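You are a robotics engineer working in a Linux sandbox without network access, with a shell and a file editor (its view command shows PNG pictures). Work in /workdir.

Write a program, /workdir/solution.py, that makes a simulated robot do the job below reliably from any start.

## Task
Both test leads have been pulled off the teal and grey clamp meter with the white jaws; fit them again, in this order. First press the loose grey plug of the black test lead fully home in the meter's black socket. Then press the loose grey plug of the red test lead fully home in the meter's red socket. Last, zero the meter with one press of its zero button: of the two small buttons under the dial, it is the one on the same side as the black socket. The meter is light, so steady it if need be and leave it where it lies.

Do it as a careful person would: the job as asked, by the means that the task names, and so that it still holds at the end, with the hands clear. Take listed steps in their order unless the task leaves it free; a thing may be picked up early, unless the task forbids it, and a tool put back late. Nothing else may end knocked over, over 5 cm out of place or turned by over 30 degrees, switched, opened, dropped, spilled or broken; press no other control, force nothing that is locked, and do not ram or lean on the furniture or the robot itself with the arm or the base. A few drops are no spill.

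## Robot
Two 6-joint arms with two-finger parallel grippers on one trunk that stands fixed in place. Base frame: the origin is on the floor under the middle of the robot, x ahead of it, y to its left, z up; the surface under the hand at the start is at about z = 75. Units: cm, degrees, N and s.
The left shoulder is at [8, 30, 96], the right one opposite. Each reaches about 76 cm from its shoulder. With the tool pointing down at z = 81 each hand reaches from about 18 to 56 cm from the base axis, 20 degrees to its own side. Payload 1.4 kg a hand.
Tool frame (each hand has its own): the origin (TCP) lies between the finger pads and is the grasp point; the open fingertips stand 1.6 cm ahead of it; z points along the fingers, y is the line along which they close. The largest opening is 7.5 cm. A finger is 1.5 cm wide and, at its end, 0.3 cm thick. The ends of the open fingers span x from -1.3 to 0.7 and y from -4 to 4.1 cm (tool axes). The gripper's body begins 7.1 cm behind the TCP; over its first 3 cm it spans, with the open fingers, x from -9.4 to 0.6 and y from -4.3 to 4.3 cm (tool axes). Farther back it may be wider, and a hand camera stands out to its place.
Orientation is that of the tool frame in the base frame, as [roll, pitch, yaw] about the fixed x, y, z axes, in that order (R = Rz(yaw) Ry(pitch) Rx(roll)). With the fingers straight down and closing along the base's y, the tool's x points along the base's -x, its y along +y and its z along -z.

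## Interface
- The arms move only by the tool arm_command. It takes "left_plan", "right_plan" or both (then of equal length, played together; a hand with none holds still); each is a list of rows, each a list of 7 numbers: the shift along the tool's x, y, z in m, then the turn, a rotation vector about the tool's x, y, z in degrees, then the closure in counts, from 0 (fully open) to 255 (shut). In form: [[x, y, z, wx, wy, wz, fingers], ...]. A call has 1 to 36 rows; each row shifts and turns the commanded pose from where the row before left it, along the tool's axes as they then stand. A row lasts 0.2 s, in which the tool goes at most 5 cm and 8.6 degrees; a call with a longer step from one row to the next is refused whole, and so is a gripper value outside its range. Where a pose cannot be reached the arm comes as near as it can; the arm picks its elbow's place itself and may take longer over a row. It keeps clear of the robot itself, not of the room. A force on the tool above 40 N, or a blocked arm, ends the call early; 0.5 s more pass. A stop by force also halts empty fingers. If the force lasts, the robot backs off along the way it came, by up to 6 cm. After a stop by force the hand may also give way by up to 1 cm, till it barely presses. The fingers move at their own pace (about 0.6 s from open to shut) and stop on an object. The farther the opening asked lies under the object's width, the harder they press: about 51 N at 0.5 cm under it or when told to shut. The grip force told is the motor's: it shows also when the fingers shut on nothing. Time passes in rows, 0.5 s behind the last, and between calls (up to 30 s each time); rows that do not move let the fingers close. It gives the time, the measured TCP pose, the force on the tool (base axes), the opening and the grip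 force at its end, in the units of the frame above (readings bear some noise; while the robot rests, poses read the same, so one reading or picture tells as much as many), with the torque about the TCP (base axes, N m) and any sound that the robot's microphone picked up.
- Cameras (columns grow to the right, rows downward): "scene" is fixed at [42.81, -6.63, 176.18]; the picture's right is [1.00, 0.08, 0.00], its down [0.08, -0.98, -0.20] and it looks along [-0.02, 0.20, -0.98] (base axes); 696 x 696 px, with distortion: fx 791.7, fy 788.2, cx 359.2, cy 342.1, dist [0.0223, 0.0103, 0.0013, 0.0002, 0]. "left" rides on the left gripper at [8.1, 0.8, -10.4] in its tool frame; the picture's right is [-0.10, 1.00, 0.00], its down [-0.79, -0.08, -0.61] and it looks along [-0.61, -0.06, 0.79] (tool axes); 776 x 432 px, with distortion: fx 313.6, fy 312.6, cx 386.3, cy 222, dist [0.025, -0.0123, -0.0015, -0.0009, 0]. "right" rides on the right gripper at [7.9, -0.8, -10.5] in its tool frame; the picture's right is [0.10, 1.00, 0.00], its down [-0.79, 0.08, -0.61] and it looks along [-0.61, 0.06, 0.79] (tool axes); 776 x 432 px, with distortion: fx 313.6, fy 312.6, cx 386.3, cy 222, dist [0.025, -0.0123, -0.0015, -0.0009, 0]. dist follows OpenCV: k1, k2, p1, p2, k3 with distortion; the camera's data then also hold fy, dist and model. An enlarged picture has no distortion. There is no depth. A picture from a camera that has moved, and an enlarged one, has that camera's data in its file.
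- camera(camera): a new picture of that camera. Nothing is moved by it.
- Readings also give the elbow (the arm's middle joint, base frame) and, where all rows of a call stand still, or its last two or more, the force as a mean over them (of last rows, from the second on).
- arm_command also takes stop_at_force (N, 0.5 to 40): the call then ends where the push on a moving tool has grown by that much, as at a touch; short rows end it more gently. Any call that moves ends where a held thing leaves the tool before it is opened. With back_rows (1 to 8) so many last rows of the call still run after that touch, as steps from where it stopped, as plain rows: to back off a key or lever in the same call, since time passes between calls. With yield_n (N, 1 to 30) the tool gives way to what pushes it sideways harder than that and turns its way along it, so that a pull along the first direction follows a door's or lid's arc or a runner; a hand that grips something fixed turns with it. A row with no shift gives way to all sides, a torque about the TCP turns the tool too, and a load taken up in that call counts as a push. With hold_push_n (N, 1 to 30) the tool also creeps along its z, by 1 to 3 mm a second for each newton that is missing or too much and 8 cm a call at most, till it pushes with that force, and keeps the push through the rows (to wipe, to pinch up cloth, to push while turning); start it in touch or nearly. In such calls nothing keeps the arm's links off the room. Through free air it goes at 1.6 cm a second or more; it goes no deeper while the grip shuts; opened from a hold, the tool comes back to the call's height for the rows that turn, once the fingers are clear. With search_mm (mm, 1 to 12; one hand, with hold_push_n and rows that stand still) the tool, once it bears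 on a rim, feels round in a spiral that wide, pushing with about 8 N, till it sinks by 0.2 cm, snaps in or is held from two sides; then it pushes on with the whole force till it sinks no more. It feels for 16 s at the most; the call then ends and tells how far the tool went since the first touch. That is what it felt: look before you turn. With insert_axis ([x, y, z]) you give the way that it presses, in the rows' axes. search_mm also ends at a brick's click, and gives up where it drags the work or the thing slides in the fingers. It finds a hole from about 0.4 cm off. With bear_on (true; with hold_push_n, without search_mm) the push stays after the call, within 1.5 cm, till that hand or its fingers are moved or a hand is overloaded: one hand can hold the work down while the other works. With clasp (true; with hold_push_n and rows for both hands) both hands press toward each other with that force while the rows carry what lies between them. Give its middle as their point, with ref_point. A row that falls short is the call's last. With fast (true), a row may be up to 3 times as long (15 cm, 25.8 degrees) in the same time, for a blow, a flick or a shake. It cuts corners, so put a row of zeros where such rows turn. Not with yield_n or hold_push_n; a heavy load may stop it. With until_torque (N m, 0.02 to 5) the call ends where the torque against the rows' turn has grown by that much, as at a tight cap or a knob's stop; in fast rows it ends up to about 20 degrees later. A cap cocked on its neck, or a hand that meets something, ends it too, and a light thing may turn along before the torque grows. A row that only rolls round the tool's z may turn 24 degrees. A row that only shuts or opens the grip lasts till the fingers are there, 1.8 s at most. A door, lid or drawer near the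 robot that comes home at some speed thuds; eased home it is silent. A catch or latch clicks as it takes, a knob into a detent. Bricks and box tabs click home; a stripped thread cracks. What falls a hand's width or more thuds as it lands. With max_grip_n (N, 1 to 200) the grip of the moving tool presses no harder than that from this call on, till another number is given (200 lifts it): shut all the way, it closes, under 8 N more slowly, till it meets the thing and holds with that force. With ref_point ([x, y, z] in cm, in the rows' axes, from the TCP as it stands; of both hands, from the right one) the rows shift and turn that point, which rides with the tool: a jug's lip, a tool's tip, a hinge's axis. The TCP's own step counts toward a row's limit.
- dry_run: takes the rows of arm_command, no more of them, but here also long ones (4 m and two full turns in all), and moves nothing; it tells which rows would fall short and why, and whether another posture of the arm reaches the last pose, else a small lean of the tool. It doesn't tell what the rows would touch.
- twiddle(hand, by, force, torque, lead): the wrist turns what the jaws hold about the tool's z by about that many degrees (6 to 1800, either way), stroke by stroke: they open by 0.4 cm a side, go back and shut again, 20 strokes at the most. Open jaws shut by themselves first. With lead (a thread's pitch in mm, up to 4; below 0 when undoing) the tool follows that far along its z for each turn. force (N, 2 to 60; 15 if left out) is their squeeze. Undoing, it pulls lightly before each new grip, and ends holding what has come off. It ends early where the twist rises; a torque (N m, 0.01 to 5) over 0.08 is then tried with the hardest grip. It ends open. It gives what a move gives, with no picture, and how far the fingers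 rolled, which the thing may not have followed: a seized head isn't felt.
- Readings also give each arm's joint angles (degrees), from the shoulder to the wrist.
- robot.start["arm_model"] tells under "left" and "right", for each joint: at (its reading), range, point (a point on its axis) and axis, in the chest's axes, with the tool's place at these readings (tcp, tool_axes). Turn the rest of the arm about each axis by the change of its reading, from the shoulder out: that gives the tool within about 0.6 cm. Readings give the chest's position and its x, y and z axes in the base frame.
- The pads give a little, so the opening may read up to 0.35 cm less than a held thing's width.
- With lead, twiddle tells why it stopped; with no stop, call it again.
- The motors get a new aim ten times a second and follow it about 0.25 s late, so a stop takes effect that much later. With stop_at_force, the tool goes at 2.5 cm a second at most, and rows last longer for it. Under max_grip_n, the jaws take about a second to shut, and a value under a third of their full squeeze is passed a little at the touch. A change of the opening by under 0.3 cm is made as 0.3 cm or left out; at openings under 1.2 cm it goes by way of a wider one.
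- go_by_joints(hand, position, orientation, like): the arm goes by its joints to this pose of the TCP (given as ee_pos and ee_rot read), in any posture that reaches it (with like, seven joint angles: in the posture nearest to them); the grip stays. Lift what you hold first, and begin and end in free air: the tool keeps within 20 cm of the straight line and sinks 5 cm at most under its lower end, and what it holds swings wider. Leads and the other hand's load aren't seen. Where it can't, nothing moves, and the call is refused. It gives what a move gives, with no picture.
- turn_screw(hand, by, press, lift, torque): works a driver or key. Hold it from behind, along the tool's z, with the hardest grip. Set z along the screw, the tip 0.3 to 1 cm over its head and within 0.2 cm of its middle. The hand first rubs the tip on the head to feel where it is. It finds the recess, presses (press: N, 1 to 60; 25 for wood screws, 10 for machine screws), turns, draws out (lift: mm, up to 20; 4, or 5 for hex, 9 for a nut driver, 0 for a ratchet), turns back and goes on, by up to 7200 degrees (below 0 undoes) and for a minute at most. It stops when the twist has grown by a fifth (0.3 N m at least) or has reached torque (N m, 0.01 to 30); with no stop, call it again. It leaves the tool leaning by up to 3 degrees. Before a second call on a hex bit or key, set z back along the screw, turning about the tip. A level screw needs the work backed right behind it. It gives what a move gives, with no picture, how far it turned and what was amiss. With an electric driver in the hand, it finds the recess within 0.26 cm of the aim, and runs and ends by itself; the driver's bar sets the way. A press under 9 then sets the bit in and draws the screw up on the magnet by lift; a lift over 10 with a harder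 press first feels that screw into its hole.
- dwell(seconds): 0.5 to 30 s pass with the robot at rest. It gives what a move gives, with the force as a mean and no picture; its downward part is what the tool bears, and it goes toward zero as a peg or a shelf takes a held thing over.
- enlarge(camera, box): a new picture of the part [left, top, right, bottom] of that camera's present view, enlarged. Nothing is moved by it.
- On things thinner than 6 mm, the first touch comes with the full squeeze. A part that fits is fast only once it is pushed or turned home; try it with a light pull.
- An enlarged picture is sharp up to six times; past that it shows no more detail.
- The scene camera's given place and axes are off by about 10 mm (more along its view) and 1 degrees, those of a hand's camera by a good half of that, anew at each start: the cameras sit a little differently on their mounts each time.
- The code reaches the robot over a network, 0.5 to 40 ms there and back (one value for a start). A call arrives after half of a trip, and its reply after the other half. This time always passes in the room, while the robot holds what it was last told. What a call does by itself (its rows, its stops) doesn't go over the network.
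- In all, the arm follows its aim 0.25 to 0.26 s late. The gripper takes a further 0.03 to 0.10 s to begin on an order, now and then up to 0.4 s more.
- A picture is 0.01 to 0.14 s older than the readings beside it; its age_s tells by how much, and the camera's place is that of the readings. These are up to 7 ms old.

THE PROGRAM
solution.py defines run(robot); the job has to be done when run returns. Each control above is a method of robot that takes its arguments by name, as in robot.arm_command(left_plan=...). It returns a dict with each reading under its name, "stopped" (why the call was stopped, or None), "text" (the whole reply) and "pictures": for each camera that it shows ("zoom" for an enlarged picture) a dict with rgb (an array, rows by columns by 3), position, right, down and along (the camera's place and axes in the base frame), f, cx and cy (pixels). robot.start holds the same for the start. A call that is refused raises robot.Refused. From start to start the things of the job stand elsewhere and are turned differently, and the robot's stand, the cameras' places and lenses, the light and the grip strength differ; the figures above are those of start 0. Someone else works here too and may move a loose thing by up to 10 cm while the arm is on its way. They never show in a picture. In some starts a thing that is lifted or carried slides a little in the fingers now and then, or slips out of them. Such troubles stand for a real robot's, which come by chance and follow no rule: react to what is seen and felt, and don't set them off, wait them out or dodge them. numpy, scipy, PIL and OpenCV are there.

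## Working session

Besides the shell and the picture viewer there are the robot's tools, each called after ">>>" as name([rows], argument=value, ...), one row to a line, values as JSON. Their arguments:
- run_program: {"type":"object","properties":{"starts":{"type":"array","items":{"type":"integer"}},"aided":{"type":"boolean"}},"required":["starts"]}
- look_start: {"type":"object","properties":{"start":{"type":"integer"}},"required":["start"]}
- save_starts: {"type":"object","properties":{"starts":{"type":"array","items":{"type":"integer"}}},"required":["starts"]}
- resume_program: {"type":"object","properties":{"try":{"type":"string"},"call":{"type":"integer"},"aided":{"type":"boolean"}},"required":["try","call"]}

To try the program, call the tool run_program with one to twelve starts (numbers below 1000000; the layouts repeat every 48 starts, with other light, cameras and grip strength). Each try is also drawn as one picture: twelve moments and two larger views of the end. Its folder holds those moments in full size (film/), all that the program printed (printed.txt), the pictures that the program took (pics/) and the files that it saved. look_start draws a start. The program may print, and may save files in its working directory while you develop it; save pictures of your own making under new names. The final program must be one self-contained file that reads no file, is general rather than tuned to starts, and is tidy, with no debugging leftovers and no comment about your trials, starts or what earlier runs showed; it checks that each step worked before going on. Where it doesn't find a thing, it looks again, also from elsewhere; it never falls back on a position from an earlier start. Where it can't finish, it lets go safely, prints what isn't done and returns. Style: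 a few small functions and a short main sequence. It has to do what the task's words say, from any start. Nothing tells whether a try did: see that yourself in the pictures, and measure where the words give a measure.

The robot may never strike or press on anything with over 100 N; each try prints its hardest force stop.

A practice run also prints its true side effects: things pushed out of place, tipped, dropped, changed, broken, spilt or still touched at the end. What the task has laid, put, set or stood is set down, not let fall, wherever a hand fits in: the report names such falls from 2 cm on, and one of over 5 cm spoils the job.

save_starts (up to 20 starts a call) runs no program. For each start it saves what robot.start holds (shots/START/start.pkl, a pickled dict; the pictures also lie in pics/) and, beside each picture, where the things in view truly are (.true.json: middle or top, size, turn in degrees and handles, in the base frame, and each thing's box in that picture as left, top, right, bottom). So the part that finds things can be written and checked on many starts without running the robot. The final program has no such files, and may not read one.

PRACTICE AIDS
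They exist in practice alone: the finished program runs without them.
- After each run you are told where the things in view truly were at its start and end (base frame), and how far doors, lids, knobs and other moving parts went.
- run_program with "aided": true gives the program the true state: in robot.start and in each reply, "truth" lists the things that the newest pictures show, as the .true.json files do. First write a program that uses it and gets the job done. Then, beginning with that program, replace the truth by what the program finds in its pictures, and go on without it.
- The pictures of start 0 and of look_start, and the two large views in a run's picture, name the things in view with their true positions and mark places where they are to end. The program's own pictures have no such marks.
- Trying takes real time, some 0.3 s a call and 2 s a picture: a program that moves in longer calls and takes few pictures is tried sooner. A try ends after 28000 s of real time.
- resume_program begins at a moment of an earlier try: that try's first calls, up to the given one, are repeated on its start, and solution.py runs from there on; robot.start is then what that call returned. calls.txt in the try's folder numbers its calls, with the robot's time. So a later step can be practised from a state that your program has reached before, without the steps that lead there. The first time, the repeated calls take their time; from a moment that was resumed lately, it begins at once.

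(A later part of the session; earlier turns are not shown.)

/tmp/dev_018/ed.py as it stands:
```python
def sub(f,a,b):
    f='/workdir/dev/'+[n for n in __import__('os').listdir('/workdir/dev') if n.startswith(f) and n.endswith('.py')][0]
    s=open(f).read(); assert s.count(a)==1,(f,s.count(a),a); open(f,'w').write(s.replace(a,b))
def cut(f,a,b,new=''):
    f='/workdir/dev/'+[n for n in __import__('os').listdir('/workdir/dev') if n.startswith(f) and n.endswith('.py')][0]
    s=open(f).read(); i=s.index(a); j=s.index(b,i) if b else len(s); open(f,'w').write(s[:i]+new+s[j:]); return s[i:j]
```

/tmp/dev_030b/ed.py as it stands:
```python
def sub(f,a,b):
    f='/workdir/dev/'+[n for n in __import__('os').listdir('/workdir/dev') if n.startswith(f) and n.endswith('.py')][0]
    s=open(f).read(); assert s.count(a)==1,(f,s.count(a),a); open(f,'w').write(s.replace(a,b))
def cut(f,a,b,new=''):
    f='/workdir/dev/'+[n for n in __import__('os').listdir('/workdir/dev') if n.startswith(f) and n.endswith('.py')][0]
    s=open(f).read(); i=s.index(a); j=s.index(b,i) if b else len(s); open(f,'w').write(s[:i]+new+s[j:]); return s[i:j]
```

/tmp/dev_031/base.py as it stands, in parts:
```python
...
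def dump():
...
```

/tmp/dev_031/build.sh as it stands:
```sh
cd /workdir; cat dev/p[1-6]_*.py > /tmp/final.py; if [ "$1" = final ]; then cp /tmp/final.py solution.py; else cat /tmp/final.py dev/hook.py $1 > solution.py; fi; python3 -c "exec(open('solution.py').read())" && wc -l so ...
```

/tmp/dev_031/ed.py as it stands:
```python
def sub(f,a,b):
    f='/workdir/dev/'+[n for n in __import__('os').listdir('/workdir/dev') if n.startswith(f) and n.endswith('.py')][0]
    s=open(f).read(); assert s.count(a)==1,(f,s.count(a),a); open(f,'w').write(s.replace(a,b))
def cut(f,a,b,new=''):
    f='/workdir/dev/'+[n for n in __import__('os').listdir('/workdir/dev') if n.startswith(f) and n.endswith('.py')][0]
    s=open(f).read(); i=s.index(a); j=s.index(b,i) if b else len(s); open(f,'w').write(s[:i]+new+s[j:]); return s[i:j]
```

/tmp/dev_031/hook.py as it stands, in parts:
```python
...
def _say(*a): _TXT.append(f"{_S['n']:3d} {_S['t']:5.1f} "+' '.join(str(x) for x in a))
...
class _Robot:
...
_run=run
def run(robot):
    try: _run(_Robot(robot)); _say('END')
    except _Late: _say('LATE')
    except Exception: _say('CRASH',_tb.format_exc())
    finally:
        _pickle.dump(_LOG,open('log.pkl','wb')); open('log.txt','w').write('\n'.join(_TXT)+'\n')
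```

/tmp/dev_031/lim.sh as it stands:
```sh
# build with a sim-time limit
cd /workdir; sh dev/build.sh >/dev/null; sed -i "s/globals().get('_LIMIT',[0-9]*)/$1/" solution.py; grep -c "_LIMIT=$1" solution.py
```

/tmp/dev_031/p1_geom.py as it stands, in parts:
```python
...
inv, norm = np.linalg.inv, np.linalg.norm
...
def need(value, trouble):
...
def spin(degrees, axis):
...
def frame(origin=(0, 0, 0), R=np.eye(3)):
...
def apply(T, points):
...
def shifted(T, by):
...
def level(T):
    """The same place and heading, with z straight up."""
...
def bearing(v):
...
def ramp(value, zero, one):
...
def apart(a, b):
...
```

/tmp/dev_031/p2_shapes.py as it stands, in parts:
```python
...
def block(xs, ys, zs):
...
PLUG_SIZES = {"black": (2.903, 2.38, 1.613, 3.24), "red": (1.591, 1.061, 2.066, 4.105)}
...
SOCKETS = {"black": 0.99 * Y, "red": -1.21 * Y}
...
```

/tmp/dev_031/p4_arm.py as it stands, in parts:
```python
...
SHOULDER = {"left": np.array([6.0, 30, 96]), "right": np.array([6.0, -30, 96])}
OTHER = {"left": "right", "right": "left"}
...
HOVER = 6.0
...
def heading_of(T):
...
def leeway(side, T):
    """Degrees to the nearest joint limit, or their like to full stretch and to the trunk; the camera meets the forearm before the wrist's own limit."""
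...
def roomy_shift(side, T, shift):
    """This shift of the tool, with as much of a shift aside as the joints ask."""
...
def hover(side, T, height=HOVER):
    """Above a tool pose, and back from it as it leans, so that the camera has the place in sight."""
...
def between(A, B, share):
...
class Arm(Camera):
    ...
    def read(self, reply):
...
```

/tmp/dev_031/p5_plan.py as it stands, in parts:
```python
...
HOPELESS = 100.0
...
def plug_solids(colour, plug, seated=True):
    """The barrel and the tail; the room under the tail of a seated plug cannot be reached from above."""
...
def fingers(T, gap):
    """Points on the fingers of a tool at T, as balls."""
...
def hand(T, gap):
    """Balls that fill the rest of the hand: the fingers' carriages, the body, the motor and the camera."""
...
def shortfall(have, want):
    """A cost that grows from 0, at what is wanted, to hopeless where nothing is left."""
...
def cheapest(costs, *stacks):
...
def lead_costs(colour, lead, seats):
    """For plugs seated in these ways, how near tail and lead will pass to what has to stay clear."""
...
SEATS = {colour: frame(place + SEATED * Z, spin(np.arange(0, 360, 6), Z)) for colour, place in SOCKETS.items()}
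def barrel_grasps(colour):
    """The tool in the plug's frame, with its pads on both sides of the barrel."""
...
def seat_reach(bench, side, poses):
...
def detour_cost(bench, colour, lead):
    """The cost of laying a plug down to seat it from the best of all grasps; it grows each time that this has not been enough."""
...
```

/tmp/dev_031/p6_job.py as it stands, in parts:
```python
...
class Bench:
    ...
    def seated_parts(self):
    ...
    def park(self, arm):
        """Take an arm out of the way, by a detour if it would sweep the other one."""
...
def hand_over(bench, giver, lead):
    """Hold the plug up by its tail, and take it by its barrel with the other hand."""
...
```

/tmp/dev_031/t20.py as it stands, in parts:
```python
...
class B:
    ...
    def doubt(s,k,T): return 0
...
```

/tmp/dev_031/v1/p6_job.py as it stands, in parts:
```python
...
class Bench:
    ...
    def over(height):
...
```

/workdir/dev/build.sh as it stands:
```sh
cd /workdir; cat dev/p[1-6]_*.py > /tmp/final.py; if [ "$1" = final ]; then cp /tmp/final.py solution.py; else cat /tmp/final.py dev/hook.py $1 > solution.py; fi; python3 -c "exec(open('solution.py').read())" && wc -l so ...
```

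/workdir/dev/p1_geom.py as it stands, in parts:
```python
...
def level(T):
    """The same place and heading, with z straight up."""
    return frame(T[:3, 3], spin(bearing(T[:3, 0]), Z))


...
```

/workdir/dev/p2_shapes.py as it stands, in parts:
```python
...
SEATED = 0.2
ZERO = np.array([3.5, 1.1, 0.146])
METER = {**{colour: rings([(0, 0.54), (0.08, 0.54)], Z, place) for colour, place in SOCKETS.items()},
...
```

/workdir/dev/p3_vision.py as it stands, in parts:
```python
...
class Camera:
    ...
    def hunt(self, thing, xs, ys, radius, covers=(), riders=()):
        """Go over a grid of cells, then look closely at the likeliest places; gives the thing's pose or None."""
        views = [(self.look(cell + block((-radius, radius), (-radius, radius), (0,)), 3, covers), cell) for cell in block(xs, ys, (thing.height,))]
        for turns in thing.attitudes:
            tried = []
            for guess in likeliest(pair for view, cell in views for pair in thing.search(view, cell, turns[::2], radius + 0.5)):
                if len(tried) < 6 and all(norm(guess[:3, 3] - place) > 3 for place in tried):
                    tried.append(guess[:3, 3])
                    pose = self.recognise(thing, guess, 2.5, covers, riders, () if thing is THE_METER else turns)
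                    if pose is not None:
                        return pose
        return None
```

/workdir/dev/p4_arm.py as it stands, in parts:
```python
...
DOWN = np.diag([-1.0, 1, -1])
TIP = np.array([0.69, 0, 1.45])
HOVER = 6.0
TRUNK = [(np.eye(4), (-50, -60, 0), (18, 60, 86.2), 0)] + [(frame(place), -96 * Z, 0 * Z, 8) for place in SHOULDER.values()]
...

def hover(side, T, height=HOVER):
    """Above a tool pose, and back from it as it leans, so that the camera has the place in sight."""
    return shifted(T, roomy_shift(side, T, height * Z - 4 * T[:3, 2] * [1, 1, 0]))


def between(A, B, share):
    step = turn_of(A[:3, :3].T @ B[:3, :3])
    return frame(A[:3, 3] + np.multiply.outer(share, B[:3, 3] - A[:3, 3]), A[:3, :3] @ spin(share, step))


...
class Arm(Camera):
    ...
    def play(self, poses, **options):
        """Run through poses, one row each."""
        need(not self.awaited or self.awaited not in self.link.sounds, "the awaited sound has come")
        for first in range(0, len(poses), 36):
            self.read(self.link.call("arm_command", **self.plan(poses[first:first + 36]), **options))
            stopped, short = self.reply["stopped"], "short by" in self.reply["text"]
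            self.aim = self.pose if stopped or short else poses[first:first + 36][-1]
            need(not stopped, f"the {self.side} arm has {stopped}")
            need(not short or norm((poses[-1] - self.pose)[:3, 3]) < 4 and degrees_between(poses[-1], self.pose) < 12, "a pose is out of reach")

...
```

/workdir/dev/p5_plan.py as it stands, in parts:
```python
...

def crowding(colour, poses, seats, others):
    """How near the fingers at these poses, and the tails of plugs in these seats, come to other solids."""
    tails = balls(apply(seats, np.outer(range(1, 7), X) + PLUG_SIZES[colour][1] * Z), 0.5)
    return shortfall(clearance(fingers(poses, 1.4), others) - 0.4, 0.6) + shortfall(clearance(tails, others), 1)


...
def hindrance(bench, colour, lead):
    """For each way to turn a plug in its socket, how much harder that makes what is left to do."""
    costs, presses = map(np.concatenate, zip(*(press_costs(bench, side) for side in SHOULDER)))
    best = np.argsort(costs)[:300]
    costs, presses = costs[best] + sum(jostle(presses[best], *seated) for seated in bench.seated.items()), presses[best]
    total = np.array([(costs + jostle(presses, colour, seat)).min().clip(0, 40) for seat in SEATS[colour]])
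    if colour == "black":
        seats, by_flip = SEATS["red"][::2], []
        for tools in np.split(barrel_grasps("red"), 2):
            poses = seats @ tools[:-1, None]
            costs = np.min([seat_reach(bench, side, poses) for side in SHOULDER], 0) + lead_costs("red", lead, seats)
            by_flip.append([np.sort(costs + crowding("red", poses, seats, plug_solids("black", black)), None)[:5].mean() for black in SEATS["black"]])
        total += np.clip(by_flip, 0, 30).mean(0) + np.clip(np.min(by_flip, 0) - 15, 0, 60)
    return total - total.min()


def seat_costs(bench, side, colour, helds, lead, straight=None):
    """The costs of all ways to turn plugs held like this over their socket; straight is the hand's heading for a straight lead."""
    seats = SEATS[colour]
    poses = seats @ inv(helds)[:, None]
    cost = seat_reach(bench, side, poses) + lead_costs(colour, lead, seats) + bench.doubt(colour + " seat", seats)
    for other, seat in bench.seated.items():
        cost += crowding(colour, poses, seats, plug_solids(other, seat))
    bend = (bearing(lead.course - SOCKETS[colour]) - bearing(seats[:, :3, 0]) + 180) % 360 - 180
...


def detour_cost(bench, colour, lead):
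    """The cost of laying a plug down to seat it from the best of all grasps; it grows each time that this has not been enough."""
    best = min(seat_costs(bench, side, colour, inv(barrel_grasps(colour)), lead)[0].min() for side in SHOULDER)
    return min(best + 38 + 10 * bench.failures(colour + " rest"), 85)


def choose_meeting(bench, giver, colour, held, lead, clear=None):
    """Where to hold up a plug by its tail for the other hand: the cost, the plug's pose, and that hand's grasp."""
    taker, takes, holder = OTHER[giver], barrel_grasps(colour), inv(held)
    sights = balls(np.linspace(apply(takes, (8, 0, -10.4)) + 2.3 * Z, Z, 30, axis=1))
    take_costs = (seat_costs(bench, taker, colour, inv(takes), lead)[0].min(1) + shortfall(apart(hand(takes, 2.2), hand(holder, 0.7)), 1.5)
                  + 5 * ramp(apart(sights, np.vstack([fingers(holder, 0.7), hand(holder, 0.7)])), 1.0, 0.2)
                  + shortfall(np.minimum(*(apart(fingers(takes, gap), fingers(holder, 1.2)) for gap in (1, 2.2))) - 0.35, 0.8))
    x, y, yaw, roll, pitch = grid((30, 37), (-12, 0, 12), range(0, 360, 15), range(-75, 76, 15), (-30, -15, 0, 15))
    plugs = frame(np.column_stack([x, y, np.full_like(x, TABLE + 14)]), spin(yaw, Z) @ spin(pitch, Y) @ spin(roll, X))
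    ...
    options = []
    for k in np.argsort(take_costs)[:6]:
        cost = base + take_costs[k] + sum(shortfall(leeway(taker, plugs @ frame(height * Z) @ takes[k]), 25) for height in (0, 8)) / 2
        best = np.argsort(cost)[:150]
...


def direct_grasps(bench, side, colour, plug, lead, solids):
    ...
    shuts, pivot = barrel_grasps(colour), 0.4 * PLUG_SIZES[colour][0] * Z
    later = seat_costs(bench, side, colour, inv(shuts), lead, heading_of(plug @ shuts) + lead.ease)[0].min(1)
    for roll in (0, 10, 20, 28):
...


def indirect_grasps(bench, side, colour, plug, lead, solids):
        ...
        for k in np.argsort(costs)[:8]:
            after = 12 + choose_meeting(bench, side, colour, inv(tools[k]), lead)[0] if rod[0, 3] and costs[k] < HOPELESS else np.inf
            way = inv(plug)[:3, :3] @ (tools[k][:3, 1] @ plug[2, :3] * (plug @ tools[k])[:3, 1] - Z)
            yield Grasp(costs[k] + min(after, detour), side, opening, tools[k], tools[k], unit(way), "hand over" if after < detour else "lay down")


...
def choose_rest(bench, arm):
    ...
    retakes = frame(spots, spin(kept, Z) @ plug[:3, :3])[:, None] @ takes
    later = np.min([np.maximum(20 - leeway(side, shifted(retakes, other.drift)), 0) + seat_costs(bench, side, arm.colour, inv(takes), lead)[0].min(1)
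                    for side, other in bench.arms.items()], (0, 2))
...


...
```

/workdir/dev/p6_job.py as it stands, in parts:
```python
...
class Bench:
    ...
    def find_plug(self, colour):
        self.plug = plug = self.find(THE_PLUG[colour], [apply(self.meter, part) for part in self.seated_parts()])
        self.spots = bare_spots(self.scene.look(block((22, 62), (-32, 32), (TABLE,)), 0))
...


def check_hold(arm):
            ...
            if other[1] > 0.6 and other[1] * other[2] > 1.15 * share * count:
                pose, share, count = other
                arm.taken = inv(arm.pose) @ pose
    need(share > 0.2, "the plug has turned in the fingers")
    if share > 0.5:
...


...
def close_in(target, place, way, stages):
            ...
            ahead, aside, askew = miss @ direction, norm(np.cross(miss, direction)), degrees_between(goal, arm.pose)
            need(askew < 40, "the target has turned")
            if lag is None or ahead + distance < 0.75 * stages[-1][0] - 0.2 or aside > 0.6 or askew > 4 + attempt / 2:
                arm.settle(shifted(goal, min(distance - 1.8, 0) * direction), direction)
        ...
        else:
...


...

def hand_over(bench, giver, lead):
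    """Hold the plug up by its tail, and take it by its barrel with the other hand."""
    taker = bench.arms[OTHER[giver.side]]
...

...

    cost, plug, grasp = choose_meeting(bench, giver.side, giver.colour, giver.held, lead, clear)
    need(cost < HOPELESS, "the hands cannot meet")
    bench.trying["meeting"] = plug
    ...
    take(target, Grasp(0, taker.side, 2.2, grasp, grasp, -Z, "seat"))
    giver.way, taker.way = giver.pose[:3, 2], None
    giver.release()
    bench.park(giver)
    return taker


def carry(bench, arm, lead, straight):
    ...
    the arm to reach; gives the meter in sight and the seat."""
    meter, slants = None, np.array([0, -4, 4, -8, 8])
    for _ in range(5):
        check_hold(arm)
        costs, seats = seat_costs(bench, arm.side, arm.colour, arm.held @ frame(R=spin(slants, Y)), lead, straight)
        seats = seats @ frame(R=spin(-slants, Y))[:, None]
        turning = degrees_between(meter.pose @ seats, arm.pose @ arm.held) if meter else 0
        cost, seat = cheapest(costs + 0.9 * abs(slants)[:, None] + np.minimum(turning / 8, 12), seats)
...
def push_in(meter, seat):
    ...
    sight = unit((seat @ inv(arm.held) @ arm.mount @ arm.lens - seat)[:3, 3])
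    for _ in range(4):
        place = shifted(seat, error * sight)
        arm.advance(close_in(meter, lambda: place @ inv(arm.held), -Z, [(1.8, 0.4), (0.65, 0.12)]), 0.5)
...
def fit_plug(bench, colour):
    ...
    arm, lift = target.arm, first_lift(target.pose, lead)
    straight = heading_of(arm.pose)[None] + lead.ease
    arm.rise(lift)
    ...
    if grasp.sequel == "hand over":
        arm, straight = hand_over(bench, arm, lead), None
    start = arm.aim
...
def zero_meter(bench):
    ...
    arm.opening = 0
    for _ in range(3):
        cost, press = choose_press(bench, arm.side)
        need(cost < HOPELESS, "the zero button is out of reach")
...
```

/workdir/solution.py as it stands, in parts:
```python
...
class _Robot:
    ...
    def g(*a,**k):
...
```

```bash
cd /workdir; python3 - <<'E'
exec(open('/workdir/dev/ed.py').read())
# search: whole cells, more candidates, jaws covered
sub('p3_','turns[::2], radius + 0.5)):','turns[::2], 1.45 * radius)):')
sub('p3_','len(tried) < 6','len(tried) < 8')
sub('p2_','''ZERO = np.array''','''JAWS = block((14.5, 22), (-2.6, 2.6), (-1.2,))
ZERO = np.array''')
sub('p6_','[apply(self.meter, part) for part in self.seated_parts()])','[apply(self.meter, part) for part in (JAWS, *self.seated_parts())])')
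# hover
cut('p4_','def hover(','def between(','''def hover(side, T, height=HOVER):
    """Above a tool pose, and back from it as it leans, so that the camera has the place in sight; where there is no room for that, it leans less."""
    overs = np.array([shifted(over, roomy_shift(side, over, height * Z - 4 * over[:3, 2] * [1, 1, 0])) for over in T @ frame(R=spin(np.array([0, 10, 20]), Y))])
    x, _, z = (apply(inv(overs), T[:3, 3]) - LENS).T
    return overs[(leeway(side, overs).clip(max=8) + 70 * (-x / z).clip(max=0.29) - (0, 2, 4)).argmax()]


''')
sub('p4_','''TIP = np.array([0.69, 0, 1.45])
''','''TIP, LENS = np.array([0.69, 0, 1.45]), np.array([8, 0, -10.4])
''')
sub('p5_','apply(takes, (8, 0, -10.4))','apply(takes, LENS)')
# pop
sub('p4_','''        need(not self.awaited or self.awaited not in self.link.sounds, "the awaited sound has come")
''','''        if self.awaited:
            need(self.awaited not in self.link.sounds, "the awaited sound has come")
            need("pop" not in self.link.sounds, "a plug has come out")
''')
# loops and blind grasps
cut('p5_','def seat_costs(','def detour_cost(','''def bend_costs(bench, colour, lead, helds, straight=None):
    """How far the lead has to bend for each way to turn a plug over its socket; the hand's heading for a straight lead tells which way round."""
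    seats = SEATS[colour]
    bend = (bearing(lead.course - SOCKETS[colour]) - bearing(seats[:, :3, 0]) + 180) % 360 - 180
    if straight is not None:
        bend = bend + 360 * np.round((straight[:, None] - heading_of(bench.meter @ seats @ inv(helds)[:, None]) - bend) / 360)
    return np.minimum(5 * (bend / 150) ** 2, 18)


def seat_costs(bench, side, colour, helds, lead, straight=None):
    """The costs of all ways to turn plugs held like this over their socket."""
    seats = SEATS[colour]
    poses = seats @ inv(helds)[:, None]
    cost = seat_reach(bench, side, poses) + lead_costs(colour, lead, seats) + bench.doubt(colour + " seat", seats)
    for other, seat in bench.seated.items():
        cost += crowding(colour, poses, seats, plug_solids(other, seat))
    return cost + blindness(helds) + bend_costs(bench, colour, lead, helds, straight) + bench.hindrance


''')
sub('p5_','''def crowding(''','''def blindness(helds):
    """The hand's camera sees little past a tail that points at it."""
    return 15 * ramp(-helds[:, 2, :1], 0.53, 0.7)


def crowding(''')
sub('p5_','for side in SHOULDER], 0) + lead_costs("red", lead, seats)','for side in SHOULDER], 0) + lead_costs("red", lead, seats) + blindness(inv(tools[:-1]))')
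sub('p5_','inv(barrel_grasps(colour)), lead)[0].min()','inv(barrel_grasps(colour)), lead).min()')
sub('p5_','+ lead.ease)[0].min(1)','+ lead.ease).min(1)')
sub('p5_','arm.colour, inv(takes), lead)[0].min(1)','arm.colour, inv(takes), lead).min(1)')
sub('p5_','''def choose_meeting(bench, giver, colour, held, lead, clear=None):''','''def turned_with(straight, giver, plug, take):
    """The heading at which the hand that takes over a plug would have a straight lead, from that for the hand that gives it."""
    return straight + heading_of(level(plug) @ take) - heading_of(giver)


def choose_meeting(bench, giver, colour, held, lead, straight, clear=None):''')
sub('p5_','''    take_costs = (seat_costs(bench, taker, colour, inv(takes), lead)[0].min(1) + shortfall(apart(hand(takes, 2.2), hand(holder, 0.7)), 1.5)
                  + 5 * ramp(apart(sights, np.vstack([fingers(holder, 0.7), hand(holder, 0.7)])), 1.0, 0.2)
                  + shortfall(np.minimum(*(apart(fingers(takes, gap), fingers(holder, 1.2)) for gap in (1, 2.2))) - 0.35, 0.8))
''','''    take_costs = (shortfall(apart(hand(takes, 2.2), hand(holder, 0.7)), 1.5)
                  + 5 * ramp(apart(sights, np.vstack([fingers(holder, 0.7), hand(holder, 0.7)])), 1.0, 0.2)
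                  + shortfall(np.minimum(*(apart(fingers(takes, gap), fingers(holder, 1.2)) for gap in (1, 2.2))) - 0.35, 0.8))
    later = take_costs[:, None] + seat_costs(bench, taker, colour, inv(takes), lead)
''')
sub('p5_','''    for k in np.argsort(take_costs)[:6]:
        cost = base + take_costs[k] + sum(''','''    for k in np.argsort(later.min(1))[:6]:
        bends = partial(bend_costs, bench, colour, lead, inv(takes[k, None]))
        cost = base + (later[k] + bends(turned_with(straight, plugs @ holder, plugs, takes[k])) - bends()).min(1)
        cost += sum(''')
sub('p5_','''            after = 12 + choose_meeting(bench, side, colour, inv(tools[k]), lead)[0] if rod[0, 3] and costs[k] < HOPELESS else np.inf
''','''            straight = heading_of(plug @ tools[k]) + lead.ease
            after = 12 + choose_meeting(bench, side, colour, inv(tools[k]), lead, straight)[0] if rod[0, 3] and costs[k] < HOPELESS else np.inf
''')
sub('p1_','''frame(T[:3, 3], spin(bearing(T[:3, 0]), Z))''','''frame(T[..., :3, 3], spin(bearing(T[..., :3, 0]), Z))''')
sub('p6_','''def hand_over(bench, giver, lead):
    """Hold the plug up by its tail, and take it by its barrel with the other hand."""''','''def hand_over(bench, giver, lead, straight):
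    """Hold the plug up by its tail, and take it by its barrel with the other hand; gives that hand and its heading for a straight lead."""''')
sub('p6_','giver.held, lead, clear)\n    need(cost < HOPELESS, "the hands cannot','giver.held, lead, straight, clear)\n    need(cost < HOPELESS, "the hands cannot')
sub('p6_','''    giver.way, taker.way = giver.pose[:3, 2], None
''','''    giver.way, taker.way, straight = giver.pose[:3, 2], None, turned_with(straight, giver.pose, plug, grasp)
''')
sub('p6_','''    bench.park(giver)
    return taker
''','''    bench.park(giver)
    return taker, straight
''')
sub('p6_','arm, straight = hand_over(bench, arm, lead), None','arm, straight = hand_over(bench, arm, lead, straight)')
sub('p6_','straight = heading_of(arm.pose)[None] + lead.ease','straight = heading_of(arm.pose) + lead.ease')
sub('p6_','np.array([0, -4, 4, -8, 8])','np.array([0, -4, 4])')
sub('p6_','''        costs, seats = seat_costs(bench, arm.side, arm.colour, arm.held @ frame(R=spin(slants, Y)), lead, straight)
        seats = seats @ frame(R=spin(-slants, Y))[:, None]
''','''        costs = seat_costs(bench, arm.side, arm.colour, arm.held @ frame(R=spin(slants, Y)), lead, np.array([straight]))
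        seats = SEATS[arm.colour] @ frame(R=spin(-slants, Y))[:, None]
''')
sub('p6_','''    for _ in range(4):
        place = shifted(seat''','''    for _ in range(3):
        place = shifted(seat''')
sub('p6_','''            need(askew < 40, "the target has turned")
''','''            need(askew < 40 and leeway(arm.side, goal) > -3, "the target has turned")
''')
sub('p6_','''                pose, share, count = other
                arm.taken''','''                pose, share, count = other
                need(share > 0.8 or norm((pose - guess)[:3, 3]) < 1.3, "the plug has turned in the fingers")
                arm.taken''')
E
grep -n "seat_costs" dev/p*.py dev/t20.py dev/t51.py | cut -c1-140; cat dev/t20.py; sh dev/build.sh
```

```text
dev/p5_plan.py:231:def seat_costs(bench, side, colour, helds, lead, straight=None):
dev/p5_plan.py:243:    best = min(seat_costs(bench, side, colour, inv(barrel_grasps(colour)), lead).min() for side in SHOULDER)
dev/p5_plan.py:259:    later = take_costs[:, None] + seat_costs(bench, taker, colour, inv(takes), lead)
dev/p5_plan.py:283:    later = seat_costs(bench, side, colour, inv(shuts), lead, heading_of(plug @ shuts) + lead.ease).min(1)
dev/p5_plan.py:365:    later = np.min([np.maximum(20 - leeway(side, shifted(retakes, other.drift)), 0) + seat_costs(bench, side, arm.colour,
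dev/p6_job.py:308:        costs = seat_costs(bench, arm.side, arm.colour, arm.held @ frame(R=spin(slants, Y)), lead, np.array([straight]))
dev/t20.py:24:        cost,seat=cheapest(*seat_costs(b,side,c,held[None],lead,st)); b.seated[c]=seat
# offline planner over all layouts
exec(open('/workdir/dev/dbg.py').read())
S={**pickle.load(open('dev/scene0.pkl','rb')),**pickle.load(open('dev/scene1.pkl','rb'))}
class B:
    def __init__(s,m): s.meter=m; s.seated={}; s.failed=[]; s.meters={k:m for k in SHOULDER}; s.arms={k:type('A',(),{'drift':0*Z}) for k in SHOULDER}
    def solids(s,m): return meter_solids(m)+[x for c,seat in s.seated.items() for x in plug_solids(c,m@seat)]
    def doubt(s,k,T): return 0
    def failures(s,k): return 0
def tl(T): return np.degrees(np.arcsin(-T[2,0]))
for s in map(int,sys.argv[1:]):
    q,cast,o=S[s]; v=View(q,cast,np.eye(4)); b=B(o['meter']); b.spots=bare_spots(v); line=f'{s:2d}'; t0=time.time()
    for c in PLUGS:
        P=o[c].copy(); P[2,3]+=TABLE-apply(P,THE_PLUG[c].corners)[:,2].min(); lead=read_lead(v,c,P,b.meter); b.hindrance=hindrance(b,c,lead); b.detour=detour_cost(b,c,lead)
        line+=f' | {c[0]} l{angle(P[:3,2],Z):.0f} e{lead.ease:.0f} D{b.detour:.0f}'; sides=list(SHOULDER); nb=None
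        if lead.free<99: line+=f' PIN{lead.free:.0f}/{lacking(c,lead):.0f}'
        sides=[choose_puller(b,c,P,lead)] if lacking(c,lead)>0 else list(SHOULDER)
        G=grasps(b,c,{k:P for k in sides},lead)
        if not G: line+=' NONE'; continue
        g=G[0]; line+=f' {g.cost:.0f} {g.side[0]} {g.sequel[:4]} t{tl(P@g.tool):.0f} r{degrees_between(g.tool,g.shut):.0f}'; side=g.side; held=inv(g.shut); st=heading_of(P@g.shut)[None]+lead.ease
        if lacking(c,lead)>0:
            cost,hold,wait,sh=choose_pull(b,side,c,held,shifted(P,first_lift(P,lead)),lead); line+=f' PULL {cost:.0f} x{hold[0,3]:.0f} turn{degrees_between(wait,P@g.shut):.0f} {sh[:3,3].round()}'
        if g.sequel=='hand over':
            cost,pl,take=choose_meeting(b,g.side,c,held,lead); side=OTHER[side]; held=inv(take); st=None; line+=f' M{cost:.0f} f{int(take[0,0]>0)}'
        cost,seat=cheapest(*seat_costs(b,side,c,held[None],lead,st)); b.seated[c]=seat
        line+=f' seat {cost:.0f} y{bearing(seat[:3,0]):.0f} t{tl(b.meter@seat@inv(held)):.0f} L{lead_costs(c,lead,seat[None])[0]:.0f}'
    cost,p,side=min(((*choose_press(b,sd),sd) for sd in SHOULDER),key=lambda t:t[0])
    print(line,f'| z {cost:.0f} {side[0]} t{tl(b.meter@p):.0f} {time.time()-t0:.0f}s',flush=True)
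1731 solution.py
```

```bash
cd /workdir; grep -h -E 'move .* lee-[3-9]' runs/03[01]_*/log.txt | wc -l; grep -E 'move .* lee-([3-9]|[1-9][0-9])' runs/02[89]_*/log.txt runs/03[01]_*/log.txt | cut -c6-120 | sed -E 's/lag.*//' | head -20
python3 - <<'E'
exec(open('/workdir/dev/ed.py').read())
sub('p6_','''            need(askew < 40 and leeway(arm.side, goal) > -3, "the target has turned")
''','''            need(askew < 40, "the target has turned")
            need(leeway(arm.side, goal) > -4, "the target is out of reach")
''')
s=open('dev/t20.py').read()
s=s.replace("cost,pl,take=choose_meeting(b,g.side,c,held,lead); side=OTHER[side]; held=inv(take); st=None;","cost,pl,take=choose_meeting(b,g.side,c,held,lead,st[0]); side=OTHER[side]; st=turned_with(st,pl@inv(held),pl,take); held=inv(take);")
s=s.replace("cheapest(*seat_costs(b,side,c,held[None],lead,st))","cheapest(seat_costs(b,side,c,held[None],lead,st),SEATS[c])")
s=s.replace("L{lead_costs(c,lead,seat[None])[0]:.0f}'","f{int(held[0,0]>0)} b{st[0]-heading_of(b.meter@seat@inv(held)):.0f}'")
open('dev/t20.py','w').write(s)
E
(python3 dev/t20.py $(seq 0 23) > /tmp/pa.txt 2>&1 &  python3 dev/t20.py $(seq 24 47) > /tmp/pb.txt 2>&1; wait); cat /tmp/pa.txt /tmp/pb.txt | sed -E 's/ l[0-9]+ e-?[0-9]+//g; s/ x[0-9]+ turn[0-9]+ \[[^]]*\]//; s/ r0//g; s/ [0-9]+s$//'
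```

```text
6
028_start28/log.txt: 29  62.2   move r 10 [25.57 -8.74 79.93] h167 t5 r24 
031_start76/log.txt:152 245.8   move r 9 [42.44  0.46 83.22] h-49 t49 r-4 
031_start76/log.txt:155 247.8   move r 3 [42.65  0.64 82.46] h-49 t49 r-4 
031_start76/log.txt:161 253.4   move r 4 [42.7   0.28 82.07] h-49 t51 r-4 
031_start84/log.txt:181 266.1   move r 9 [50.76 -6.93 79.87] h103 t39 r12 
031_start84/log.txt:189 278.8   move r 5 [48.34 -6.75 93.16] h104 t40 r6 
031_start84/log.txt:190 280.4   move r 3 [48.25 -6.81 93.24] h103 t40 r6 
 0 | b D41 8 r seat t40 seat 7 y78 t38 f0 b-12 | r D49 11 l seat t30 seat 11 y180 t27 f1 b-117 | z 7 l t13
 1 | b D38 24 r hand t39 M8 f0 seat 5 y156 t38 f0 b-63 | r D46 39 r hand t20 M27 f0 seat 13 y174 t47 f0 b-97 | z 1 l t8
 2 | b D41 PIN3/14 7 r seat t30 PULL 6 x-0 turn36 [-16.   0.  11.] seat 6 y102 t29 f0 b135 | r D40 6 l seat t-0 seat 6 y-114 t2 f0 b-11 | z 2 l t9
 3 | b D40 3 l seat t25 seat 2 y156 t22 f1 b6 | r D41 PIN14/0 38 r seat t25 r10 PULL 5 seat 27 y-6 t22 f0 b-88 | z 5 r t22
 4 | b D40 2 l seat t15 seat 2 y168 t14 f1 b70 | r D42 23 l seat t15 r20 seat 11 y180 t14 f1 b9 | z 2 l t11
 5 | b D54 24 l seat t45 seat 22 y132 t46 f1 b1 | r D57 25 r seat t40 seat 19 y-174 t38 f1 b-0 | z 11 l t54
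 6 | b D38 PIN21/-6 6 r seat t28 seat 6 y-174 t29 f1 b-34 | r D43 14 l seat t15 r20 seat 8 y-84 t14 f0 b-76 | z 1 l t10
 7 | b D44 8 l seat t20 seat 7 y174 t30 f1 b117 | r D40 26 l hand t20 M14 f0 seat 10 y174 t35 f0 b106 | z 2 l t5
 8 | b D44 11 r seat t20 seat 11 y132 t19 f0 b-210 | r D41 3 r seat t30 seat 3 y-90 t31 f1 b-28 | z 2 r t10
 9 | b D52 16 r seat t35 seat 14 y174 t32 f1 b-15 | r D51 14 r seat t35 seat 13 y-174 t32 f1 b-15 | z 14 l t52
10 | b D54 54 l lay  t10 seat 127 y84 t10 f1 b-88 | r D56 38 l seat t45 seat 36 y-48 t46 f1 b56 | z 9 l t40
11 | b D46 19 r seat t45 seat 8 y72 t41 f0 b-10 | r D46 8 r seat t30 seat 8 y-168 t28 f1 b14 | z 9 r t27
12 | b D38 44 l lay  t-10 seat 20 y30 t-4 f1 b110 | r D47 9 r seat t30 seat 9 y180 t29 f1 b-69 | z 4 l t10
13 | b D38 PIN11/5 16 l seat t19 PULL 6 x-1 turn35 [-9.  3.  3.] seat 15 y-174 t22 f0 b208 | r D48 12 l seat t20 seat 11 y-84 t21 f0 b-133 | z 1 l t18
14 | b D42 6 r seat t15 seat 5 y180 t15 f0 b140 | r D46 21 r seat t-0 r20 seat 8 y-114 t-1 f0 b-152 | z 1 r t9
15 | b D51 19 r seat t40 seat 17 y-174 t39 f1 b-13 | r D61 28 r seat t45 seat 26 y60 t41 f0 b-5 | z 15 r t48
16 | b D42 19 l seat t-0 r28 seat 8 y84 t-1 f1 b-106 | r D45 12 l seat t30 seat 7 y-90 t31 f1 b134 | z 1 l t11
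17 | b D41 32 r seat t-0 seat 29 y162 t2 f0 b-272 | r D41 PIN5/9 9 r seat t-0 PULL 9 seat 9 y-60 t-2 f0 b-67 | z 2 r t18
18 | b D40 16 l seat t0 r20 seat 2 y96 t-0 f1 b-66 | r D47 19 l seat t30 seat 16 y-84 t30 f1 b170 | z 1 l t10
19 | b D39 14 r seat t24 r28 seat 2 y174 t23 f1 b4 | r D41 21 l seat t24 r28 seat 7 y-174 t23 f1 b27 | z 3 l t18
20 | b D49 13 r seat t45 seat 11 y78 t45 f0 b111 | r D50 28 r seat t45 seat 26 y0 t43 f0 b-68 | z 13 r t31
21 | b D38 0 l seat t19 seat 0 y102 t18 f1 b21 | r D46 11 l seat t25 seat 11 y-90 t23 f0 b-105 | z 1 l t15
22 | b D38 5 l seat t-0 seat 1 y126 t0 f1 b18 | r D38 PIN16/1 7 r seat t15 r20 PULL 2 seat 1 y-90 t16 f0 b67 | z 1 l t12
23 | b D38 0 l seat t15 seat 0 y90 t15 f0 b-15 | r D42 7 l seat t30 seat 6 y-90 t30 f1 b133 | z 1 l t10
24 | b D38 30 l seat t30 seat 20 y90 t30 f1 b-305 | r D41 16 l seat t40 seat 10 y174 t40 f0 b-26 | z 1 l t10
25 | b D40 18 l hand t-0 M6 f0 seat 4 y84 t28 f0 b-113 | r D40 8 r seat t5 r20 seat 3 y-72 t7 f0 b-9 | z 1 r t8
26 | b D38 0 l seat t10 seat 0 y90 t12 f1 b1 | r D42 10 l seat t15 seat 4 y-90 t17 f0 b-121 | z 1 l t12
27 | b D38 PIN10/9 38 r lay  t20 PULL 2 seat 141 y180 t19 f0 b195 | r D44 25 l seat t15 r10 seat 20 y-12 t14 f1 b72 | z 1 l t12
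28 | b D38 6 r seat t0 seat 1 y126 t4 f1 b-43 | r D46 PIN14/3 14 r seat t25 r20 PULL 3 seat 9 y174 t23 f0 b-65 | z 1 r t13
29 | b D55 20 r seat t45 seat 17 y48 t41 f0 b140 | r D54 17 r seat t35 seat 16 y-168 t34 f1 b-23 | z 16 r t48
30 | b D41 14 l seat t30 seat 13 y42 t28 f1 b19 | r D47 9 l seat t25 seat 9 y174 t25 f0 b-96 | z 2 l t8
31 | b D38 0 l seat t9 seat 0 y84 t11 f1 b-36 | r D42 4 l seat t10 seat 4 y-96 t11 f0 b-130 | z 1 l t11
32 | b D38 2 l seat t30 seat 2 y126 t27 f1 b-13 | r D42 13 r seat t0 r20 seat 8 y132 t-3 f1 b14 | z 1 r t7
33 | b D39 26 r hand t-9 M13 f1 seat 3 y84 t15 f1 b42 | r D47 17 r seat t35 seat 16 y174 t35 f1 b-39 | z 1 l t17
34 | b D63 26 l seat t45 seat 25 y162 t47 f1 b62 | r D73 42 l seat t45 r20 seat 35 y174 t47 f1 b39 | z 19 l t56
35 | b D38 0 r seat t20 seat 0 y90 t19 f0 b-17 | r D40 2 r seat t5 seat 2 y-78 t6 f0 b26 | z 1 r t9
36 | b D38 13 l seat t42 seat 12 y174 t47 f0 b-34 | r D53 19 r seat t30 seat 17 y180 t28 f1 b-91 | z 2 r t18
37 | b D38 3 r seat t-0 seat 1 y108 t-1 f0 b-28 | r D40 10 r seat t-0 r20 seat 5 y-66 t1 f0 b-2 | z 1 r t16
38 | b D40 2 r seat t19 seat 2 y84 t21 f1 b-83 | r D48 39 l hand t29 M14 f0 seat 11 y174 t35 f0 b-131 | z 1 r t11
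39 | b D39 40 l lay  t-0 seat 121 y90 t2 f0 b3 | r D47 43 l seat t25 seat 37 y-6 t27 f1 b-267 | z 2 l t12
40 | b D39 PIN24/-10 27 l hand t-9 M15 f0 seat 9 y66 t36 f0 b39 | r D46 31 r seat t25 r20 seat 26 y6 t25 f0 b129 | z 8 r t25
41 | b D48 PIN8/20 17 r seat t35 PULL 20 seat 16 y60 t36 f1 b-74 | r D55 29 r seat t35 seat 26 y-168 t36 f0 b171 | z 4 r t25
42 | b D38 1 r seat t20 seat 0 y90 t20 f1 b-11 | r D49 32 r seat t24 r28 seat 13 y174 t25 f1 b-101 | z 2 r t10
43 | b D38 8 l seat t35 seat 8 y120 t37 f1 b-2 | r D40 2 r seat t10 seat 2 y-90 t11 f0 b-102 | z 1 r t9
44 | b D40 PIN14/1 9 r seat t25 PULL 22 seat 2 y108 t24 f1 b-60 | r D64 33 r seat t40 r20 seat 26 y168 t39 f1 b-84 | z 4 r t23
45 | b D39 39 l lay  t-0 seat 126 y138 t5 f0 b-0 | r D55 20 r seat t35 seat 19 y168 t30 f1 b-53 | z 3 r t22
46 | b D40 3 l seat t30 seat 2 y90 t30 f1 b38 | r D50 13 l seat t40 seat 12 y-174 t41 f0 b-53 | z 3 l t24
47 | b D41 4 r seat t30 seat 3 y174 t30 f1 b36 | r D46 37 r seat t20 r20 seat 22 y-168 t19 f1 b9 | z 7 r t12
```

```bash
cd /workdir; awk '($1>=133 && $1<=175)||($1>=252 && $1<=264)' runs/031_start58/log.txt | grep -E 'meter|base|PRESS|STOP' | cut -c1-130 | sed -E 's/fit left //; s/  */ /g'; python3 dev/show.py 031_start58 148 151 258 263
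```

```text
133 220.8 meter [64.69 1.45 77.55] z[ 0.02 -0.03 1. ] h179 0.56 219 moved [ 0.17 0.12 -0.12] 1
137 225.3 meter [64.79 1.45 77.63] z[ 0.02 -0.01 1. ] h179 0.49 150 moved [0.1 0. 0.08] 1
137 225.3 meter [64.79 1.45 77.63] z[ 0.02 -0.01 1. ] h179 0.49 150 moved [0.1 0. 0.08] 1
138 225.3 meter [64.77 1.46 77.63] z[ 0.02 -0.01 1. ] h179 0.37 133 moved [0.08 0.01 0.08] 1
138 225.3 base [ 0. -0.21 2.73]
141 229.1 meter [64.8 1.43 77.63] z[ 0.02 -0.01 1. ] h179 0.43 124 moved [ 0.01 -0.02 -0. ] 0
141 229.1 meter [64.8 1.43 77.63] z[ 0.02 -0.01 1. ] h179 0.43 125 moved [ 0.01 -0.02 -0. ] 0
142 229.1 meter [64.77 1.44 77.63] z[ 0.02 -0.01 1. ] h179 0.40 136 moved [-0.02 -0.01 0.01] 0
142 229.1 base [ 0.1 -0.12 1.95]
145 232.7 meter [64.82 1.39 77.65] z[ 0.02 -0.01 1. ] h179 0.71 180 moved [ 0.02 -0.04 0.02] 0
145 232.7 base [-0.03 -0.06 1.01]
148 236.3 meter [64.85 1.38 77.6 ] z[ 0.02 -0.01 1. ] h179 0.66 157 moved [ 0.03 -0.01 -0.05] 0
148 236.3 base [-0.14 -0.05 0.38]
149 245.4 PRESS 17
151 245.4 meter [64.84 1.38 77.67] z[ 0.02 -0.01 1. ] h179 0.65 152 moved [-0.01 0. 0.08] 0
151 245.4 base [-0.15 0.05 0.37]
152 254.5 PRESS 22
154 254.5 meter [64.77 1.32 77.66] z[ 0.02 -0.01 1. ] h179 0.66 153 moved [-0.06 -0.06 -0.01] 0
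154 254.5 base [-0.06 -0.21 0.38]
158 259.1 meter [64.75 1.52 77.67] z[ 0.02 -0.01 1. ] h179 0.62 189 moved [-0.02 0.2 0.01] 0
158 259.1 base [-0.32 0.49 3.7 ]
161 261.3 meter [64.76 1.49 77.66] z[ 0.02 -0.01 1. ] h179 0.45 133 moved [ 0.01 -0.02 -0.01] 0
161 261.3 meter [64.76 1.5 77.66] z[ 0.02 -0.01 1. ] h179 0.45 132 moved [ 0.01 -0.02 -0.01] 0
162 261.3 meter [64.71 1.53 77.67] z[ 0.02 -0.02 1. ] h179 0.39 135 moved [-0.03 0.01 0. ] 0
162 261.3 base [-0.03 -0.02 2.17]
165 265.7 meter [64.73 1.5 77.68] z[ 0.02 -0.01 1. ] h179 0.71 186 moved [-0.03 -0. 0.02] 0
165 265.7 base [-0.07 -0.06 1.17]
168 269.3 meter [64.77 1.45 77.64] z[ 0.02 -0.01 1. ] h179 0.69 165 moved [ 0.04 -0.05 -0.05] 0
168 269.3 base [-0.13 -0.04 0.37]
169 278.2 PRESS 17
171 278.2 meter [64.77 1.38 77.68] z[ 0.02 -0.01 1. ] h179 0.69 164 moved [ 0. -0.07 0.05] 0
171 278.2 base [-0.09 -0.03 0.35]
172 287.2 PRESS 22
174 287.2 meter [64.74 1.33 77.71] z[ 0.02 -0.01 1. ] h179 0.69 163 moved [-0.04 -0.06 0.02] 0
174 287.2 base [-0.07 -0.15 0.36]
175 293.3 STOPPED stopped in row 20 (left hand): the arm was blocked; the commanded pose is now the measured one
252 443.0 meter [64.56 1.5 77.49] z[ 0.02 -0.03 1. ] h180 0.63 234 moved [-0.06 -0.18 -0.4 ] 0
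256 448.5 meter [64.73 1.52 77.64] z[ 0.02 -0.01 1. ] h180 0.67 176 moved [0.17 0.01 0.14] 1
256 448.5 base [0.08 0.01 2.13]
259 451.9 meter [65.07 1.17 77.51] z[ 0. -0.02 1. ] h-177 0.44 111 moved [ 0.34 -0.35 -0.13] 4
259 451.9 meter [64.91 1.34 77.54] z[ 0.01 -0.03 1. ] h-178 0.41 103 moved [ 0.18 -0.18 -0.09] 2
260 451.9 meter [64.74 1.53 77.58] z[ 0.02 -0.03 1. ] h-180 0.49 141 moved [ 0.01 0.01 -0.06] 2
260 451.9 base [ 0.29 -0.17 1.05]
263 456.1 meter [64.81 1.47 77.6 ] z[ 0.01 -0.01 1. ] h-178 0.34 81 moved [-0.1 0.13 0.06] 1
263 456.1 meter [64.81 1.47 77.6 ] z[ 0.01 -0.01 1. ] h-178 0.35 82 moved [-0.1 0.13 0.06] 1
264 456.1 meter [64.72 1.52 77.58] z[ 0.02 -0.03 1. ] h-180 0.32 90 moved [-0.18 0.18 0.04] 2
264 456.1 PRINT Starting this step again: the meter is not where it was.
```

View /workdir/viz/a.png

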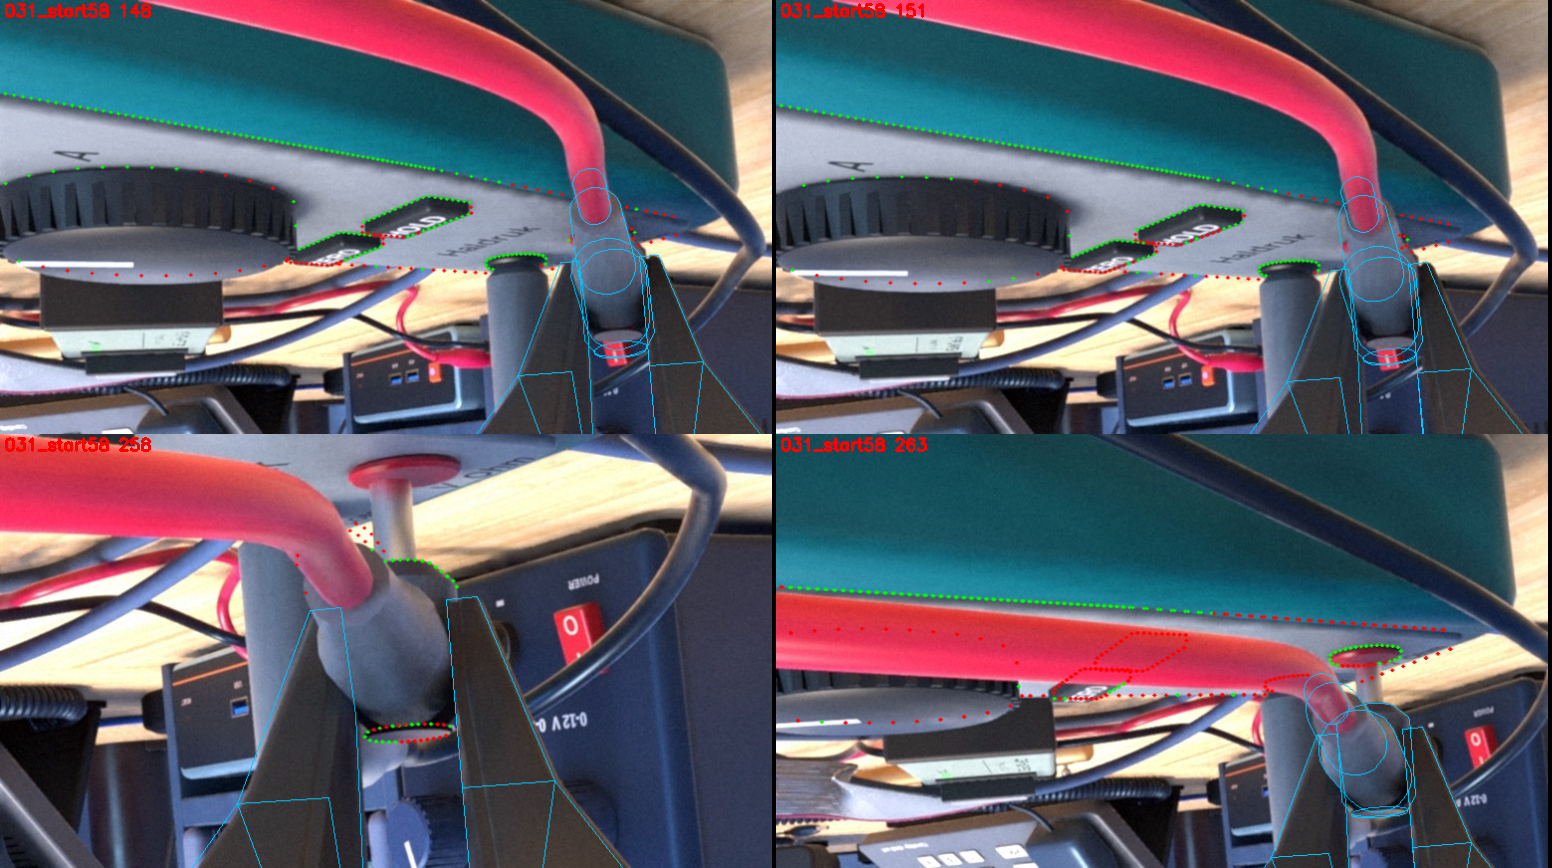

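```bash
cd /workdir; python3 - <<'E'
exec(open('/workdir/dev/ed.py').read())
cut('p5_','def blindness(','def crowding(','''def blindness(colour, helds):
    """The hand's camera sees little past a tail that points at it, least past a low one."""
    return 36 / PLUG_SIZES[colour][1] * ramp(-helds[:, 2, :1], 0.5, 0.707) ** 2


''')
sub('p5_','blindness(inv(tools[:-1]))','blindness("red", inv(tools[:-1]))')
sub('p5_','cost + blindness(helds)','cost + blindness(colour, helds)')
s=open('dev/hook.py').read()
s=s.replace("""    try: _run(_Robot(robot)); _say('END')""","""    if robot.start['time_s']>0:
        for sd,y in (('left',30),('right',-30)): rep=robot.go_by_joints(hand=sd,position=[39.8,y,88.5],orientation=[180,0,180])
        pics={c:robot.camera(camera=c)['pictures'][c] for c in ('scene','left','right')}
        robot=_Robot(robot); robot.start=dict(rep,pictures=pics); robot.r.Refused
        try: _run(robot); _say('END')
        except _Late: _say('LATE')
        except Exception: _say('CRASH',_tb.format_exc())
        _pickle.dump(_LOG,open('log.pkl','wb')); open('log.txt','w').write('\\n'.join(_TXT)+'\\n'); return
    try: _run(_Robot(robot)); _say('END')""")
open('dev/hook.py','w').write(s)
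E
(python3 dev/t20.py 5 9 10 11 15 > /tmp/pa.txt 2>&1 &  python3 dev/t20.py 29 34 41 44 33 > /tmp/pb.txt 2>&1; wait); cat /tmp/pa.txt /tmp/pb.txt | sed -E 's/ l[0-9]+ e-?[0-9]+//g; s/ x-?[0-9]+ turn[0-9]+ \[[^]]*\]//; s/ r0//g; s/ [0-9]+s$//'; sh dev/lim.sh 420
```

```text
 5 | b D52 22 l seat t40 seat 21 y126 t42 f1 b7 | r D60 26 r seat t35 seat 22 y180 t34 f1 b6 | z 11 l t54
 9 | b D51 14 r seat t35 seat 13 y174 t32 f1 b-15 | r D51 14 r seat t35 seat 13 y-174 t32 f1 b-15 | z 14 l t52
10 | b D54 54 l lay  t10 seat 127 y84 t10 f1 b-88 | r D56 46 l seat t40 seat 45 y-18 t42 f1 b26 | z 9 l t40
11 | b D46 19 r seat t45 seat 8 y72 t41 f0 b-10 | r D46 8 r seat t30 seat 8 y-168 t28 f1 b14 | z 9 r t27
15 | b D51 17 r seat t40 seat 16 y-174 t39 f1 b-13 | r D62 28 r seat t45 seat 26 y60 t41 f0 b-5 | z 15 r t48
29 | b D52 18 r seat t40 seat 14 y174 t41 f1 b14 | r D55 18 r seat t35 seat 17 y-168 t34 f1 b-23 | z 16 l t57
34 | b D63 27 l seat t45 seat 25 y162 t47 f1 b62 | r D73 61 l seat t45 r20 seat 54 y174 t47 f1 b39 | z 19 l t56
41 | b D48 PIN8/20 15 r seat t35 PULL 20 seat 14 y60 t36 f1 b-74 | r D55 29 r seat t35 seat 26 y-168 t36 f0 b171 | z 4 r t25
44 | b D40 PIN14/1 9 r seat t25 PULL 22 seat 2 y108 t24 f1 b-60 | r D64 34 r seat t35 r20 seat 28 y168 t34 f1 b-84 | z 4 r t23
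33 | b D39 26 r hand t-9 M13 f1 seat 3 y84 t15 f1 b42 | r D47 17 r seat t30 seat 16 y168 t30 f1 b-33 | z 1 l t17
1
```

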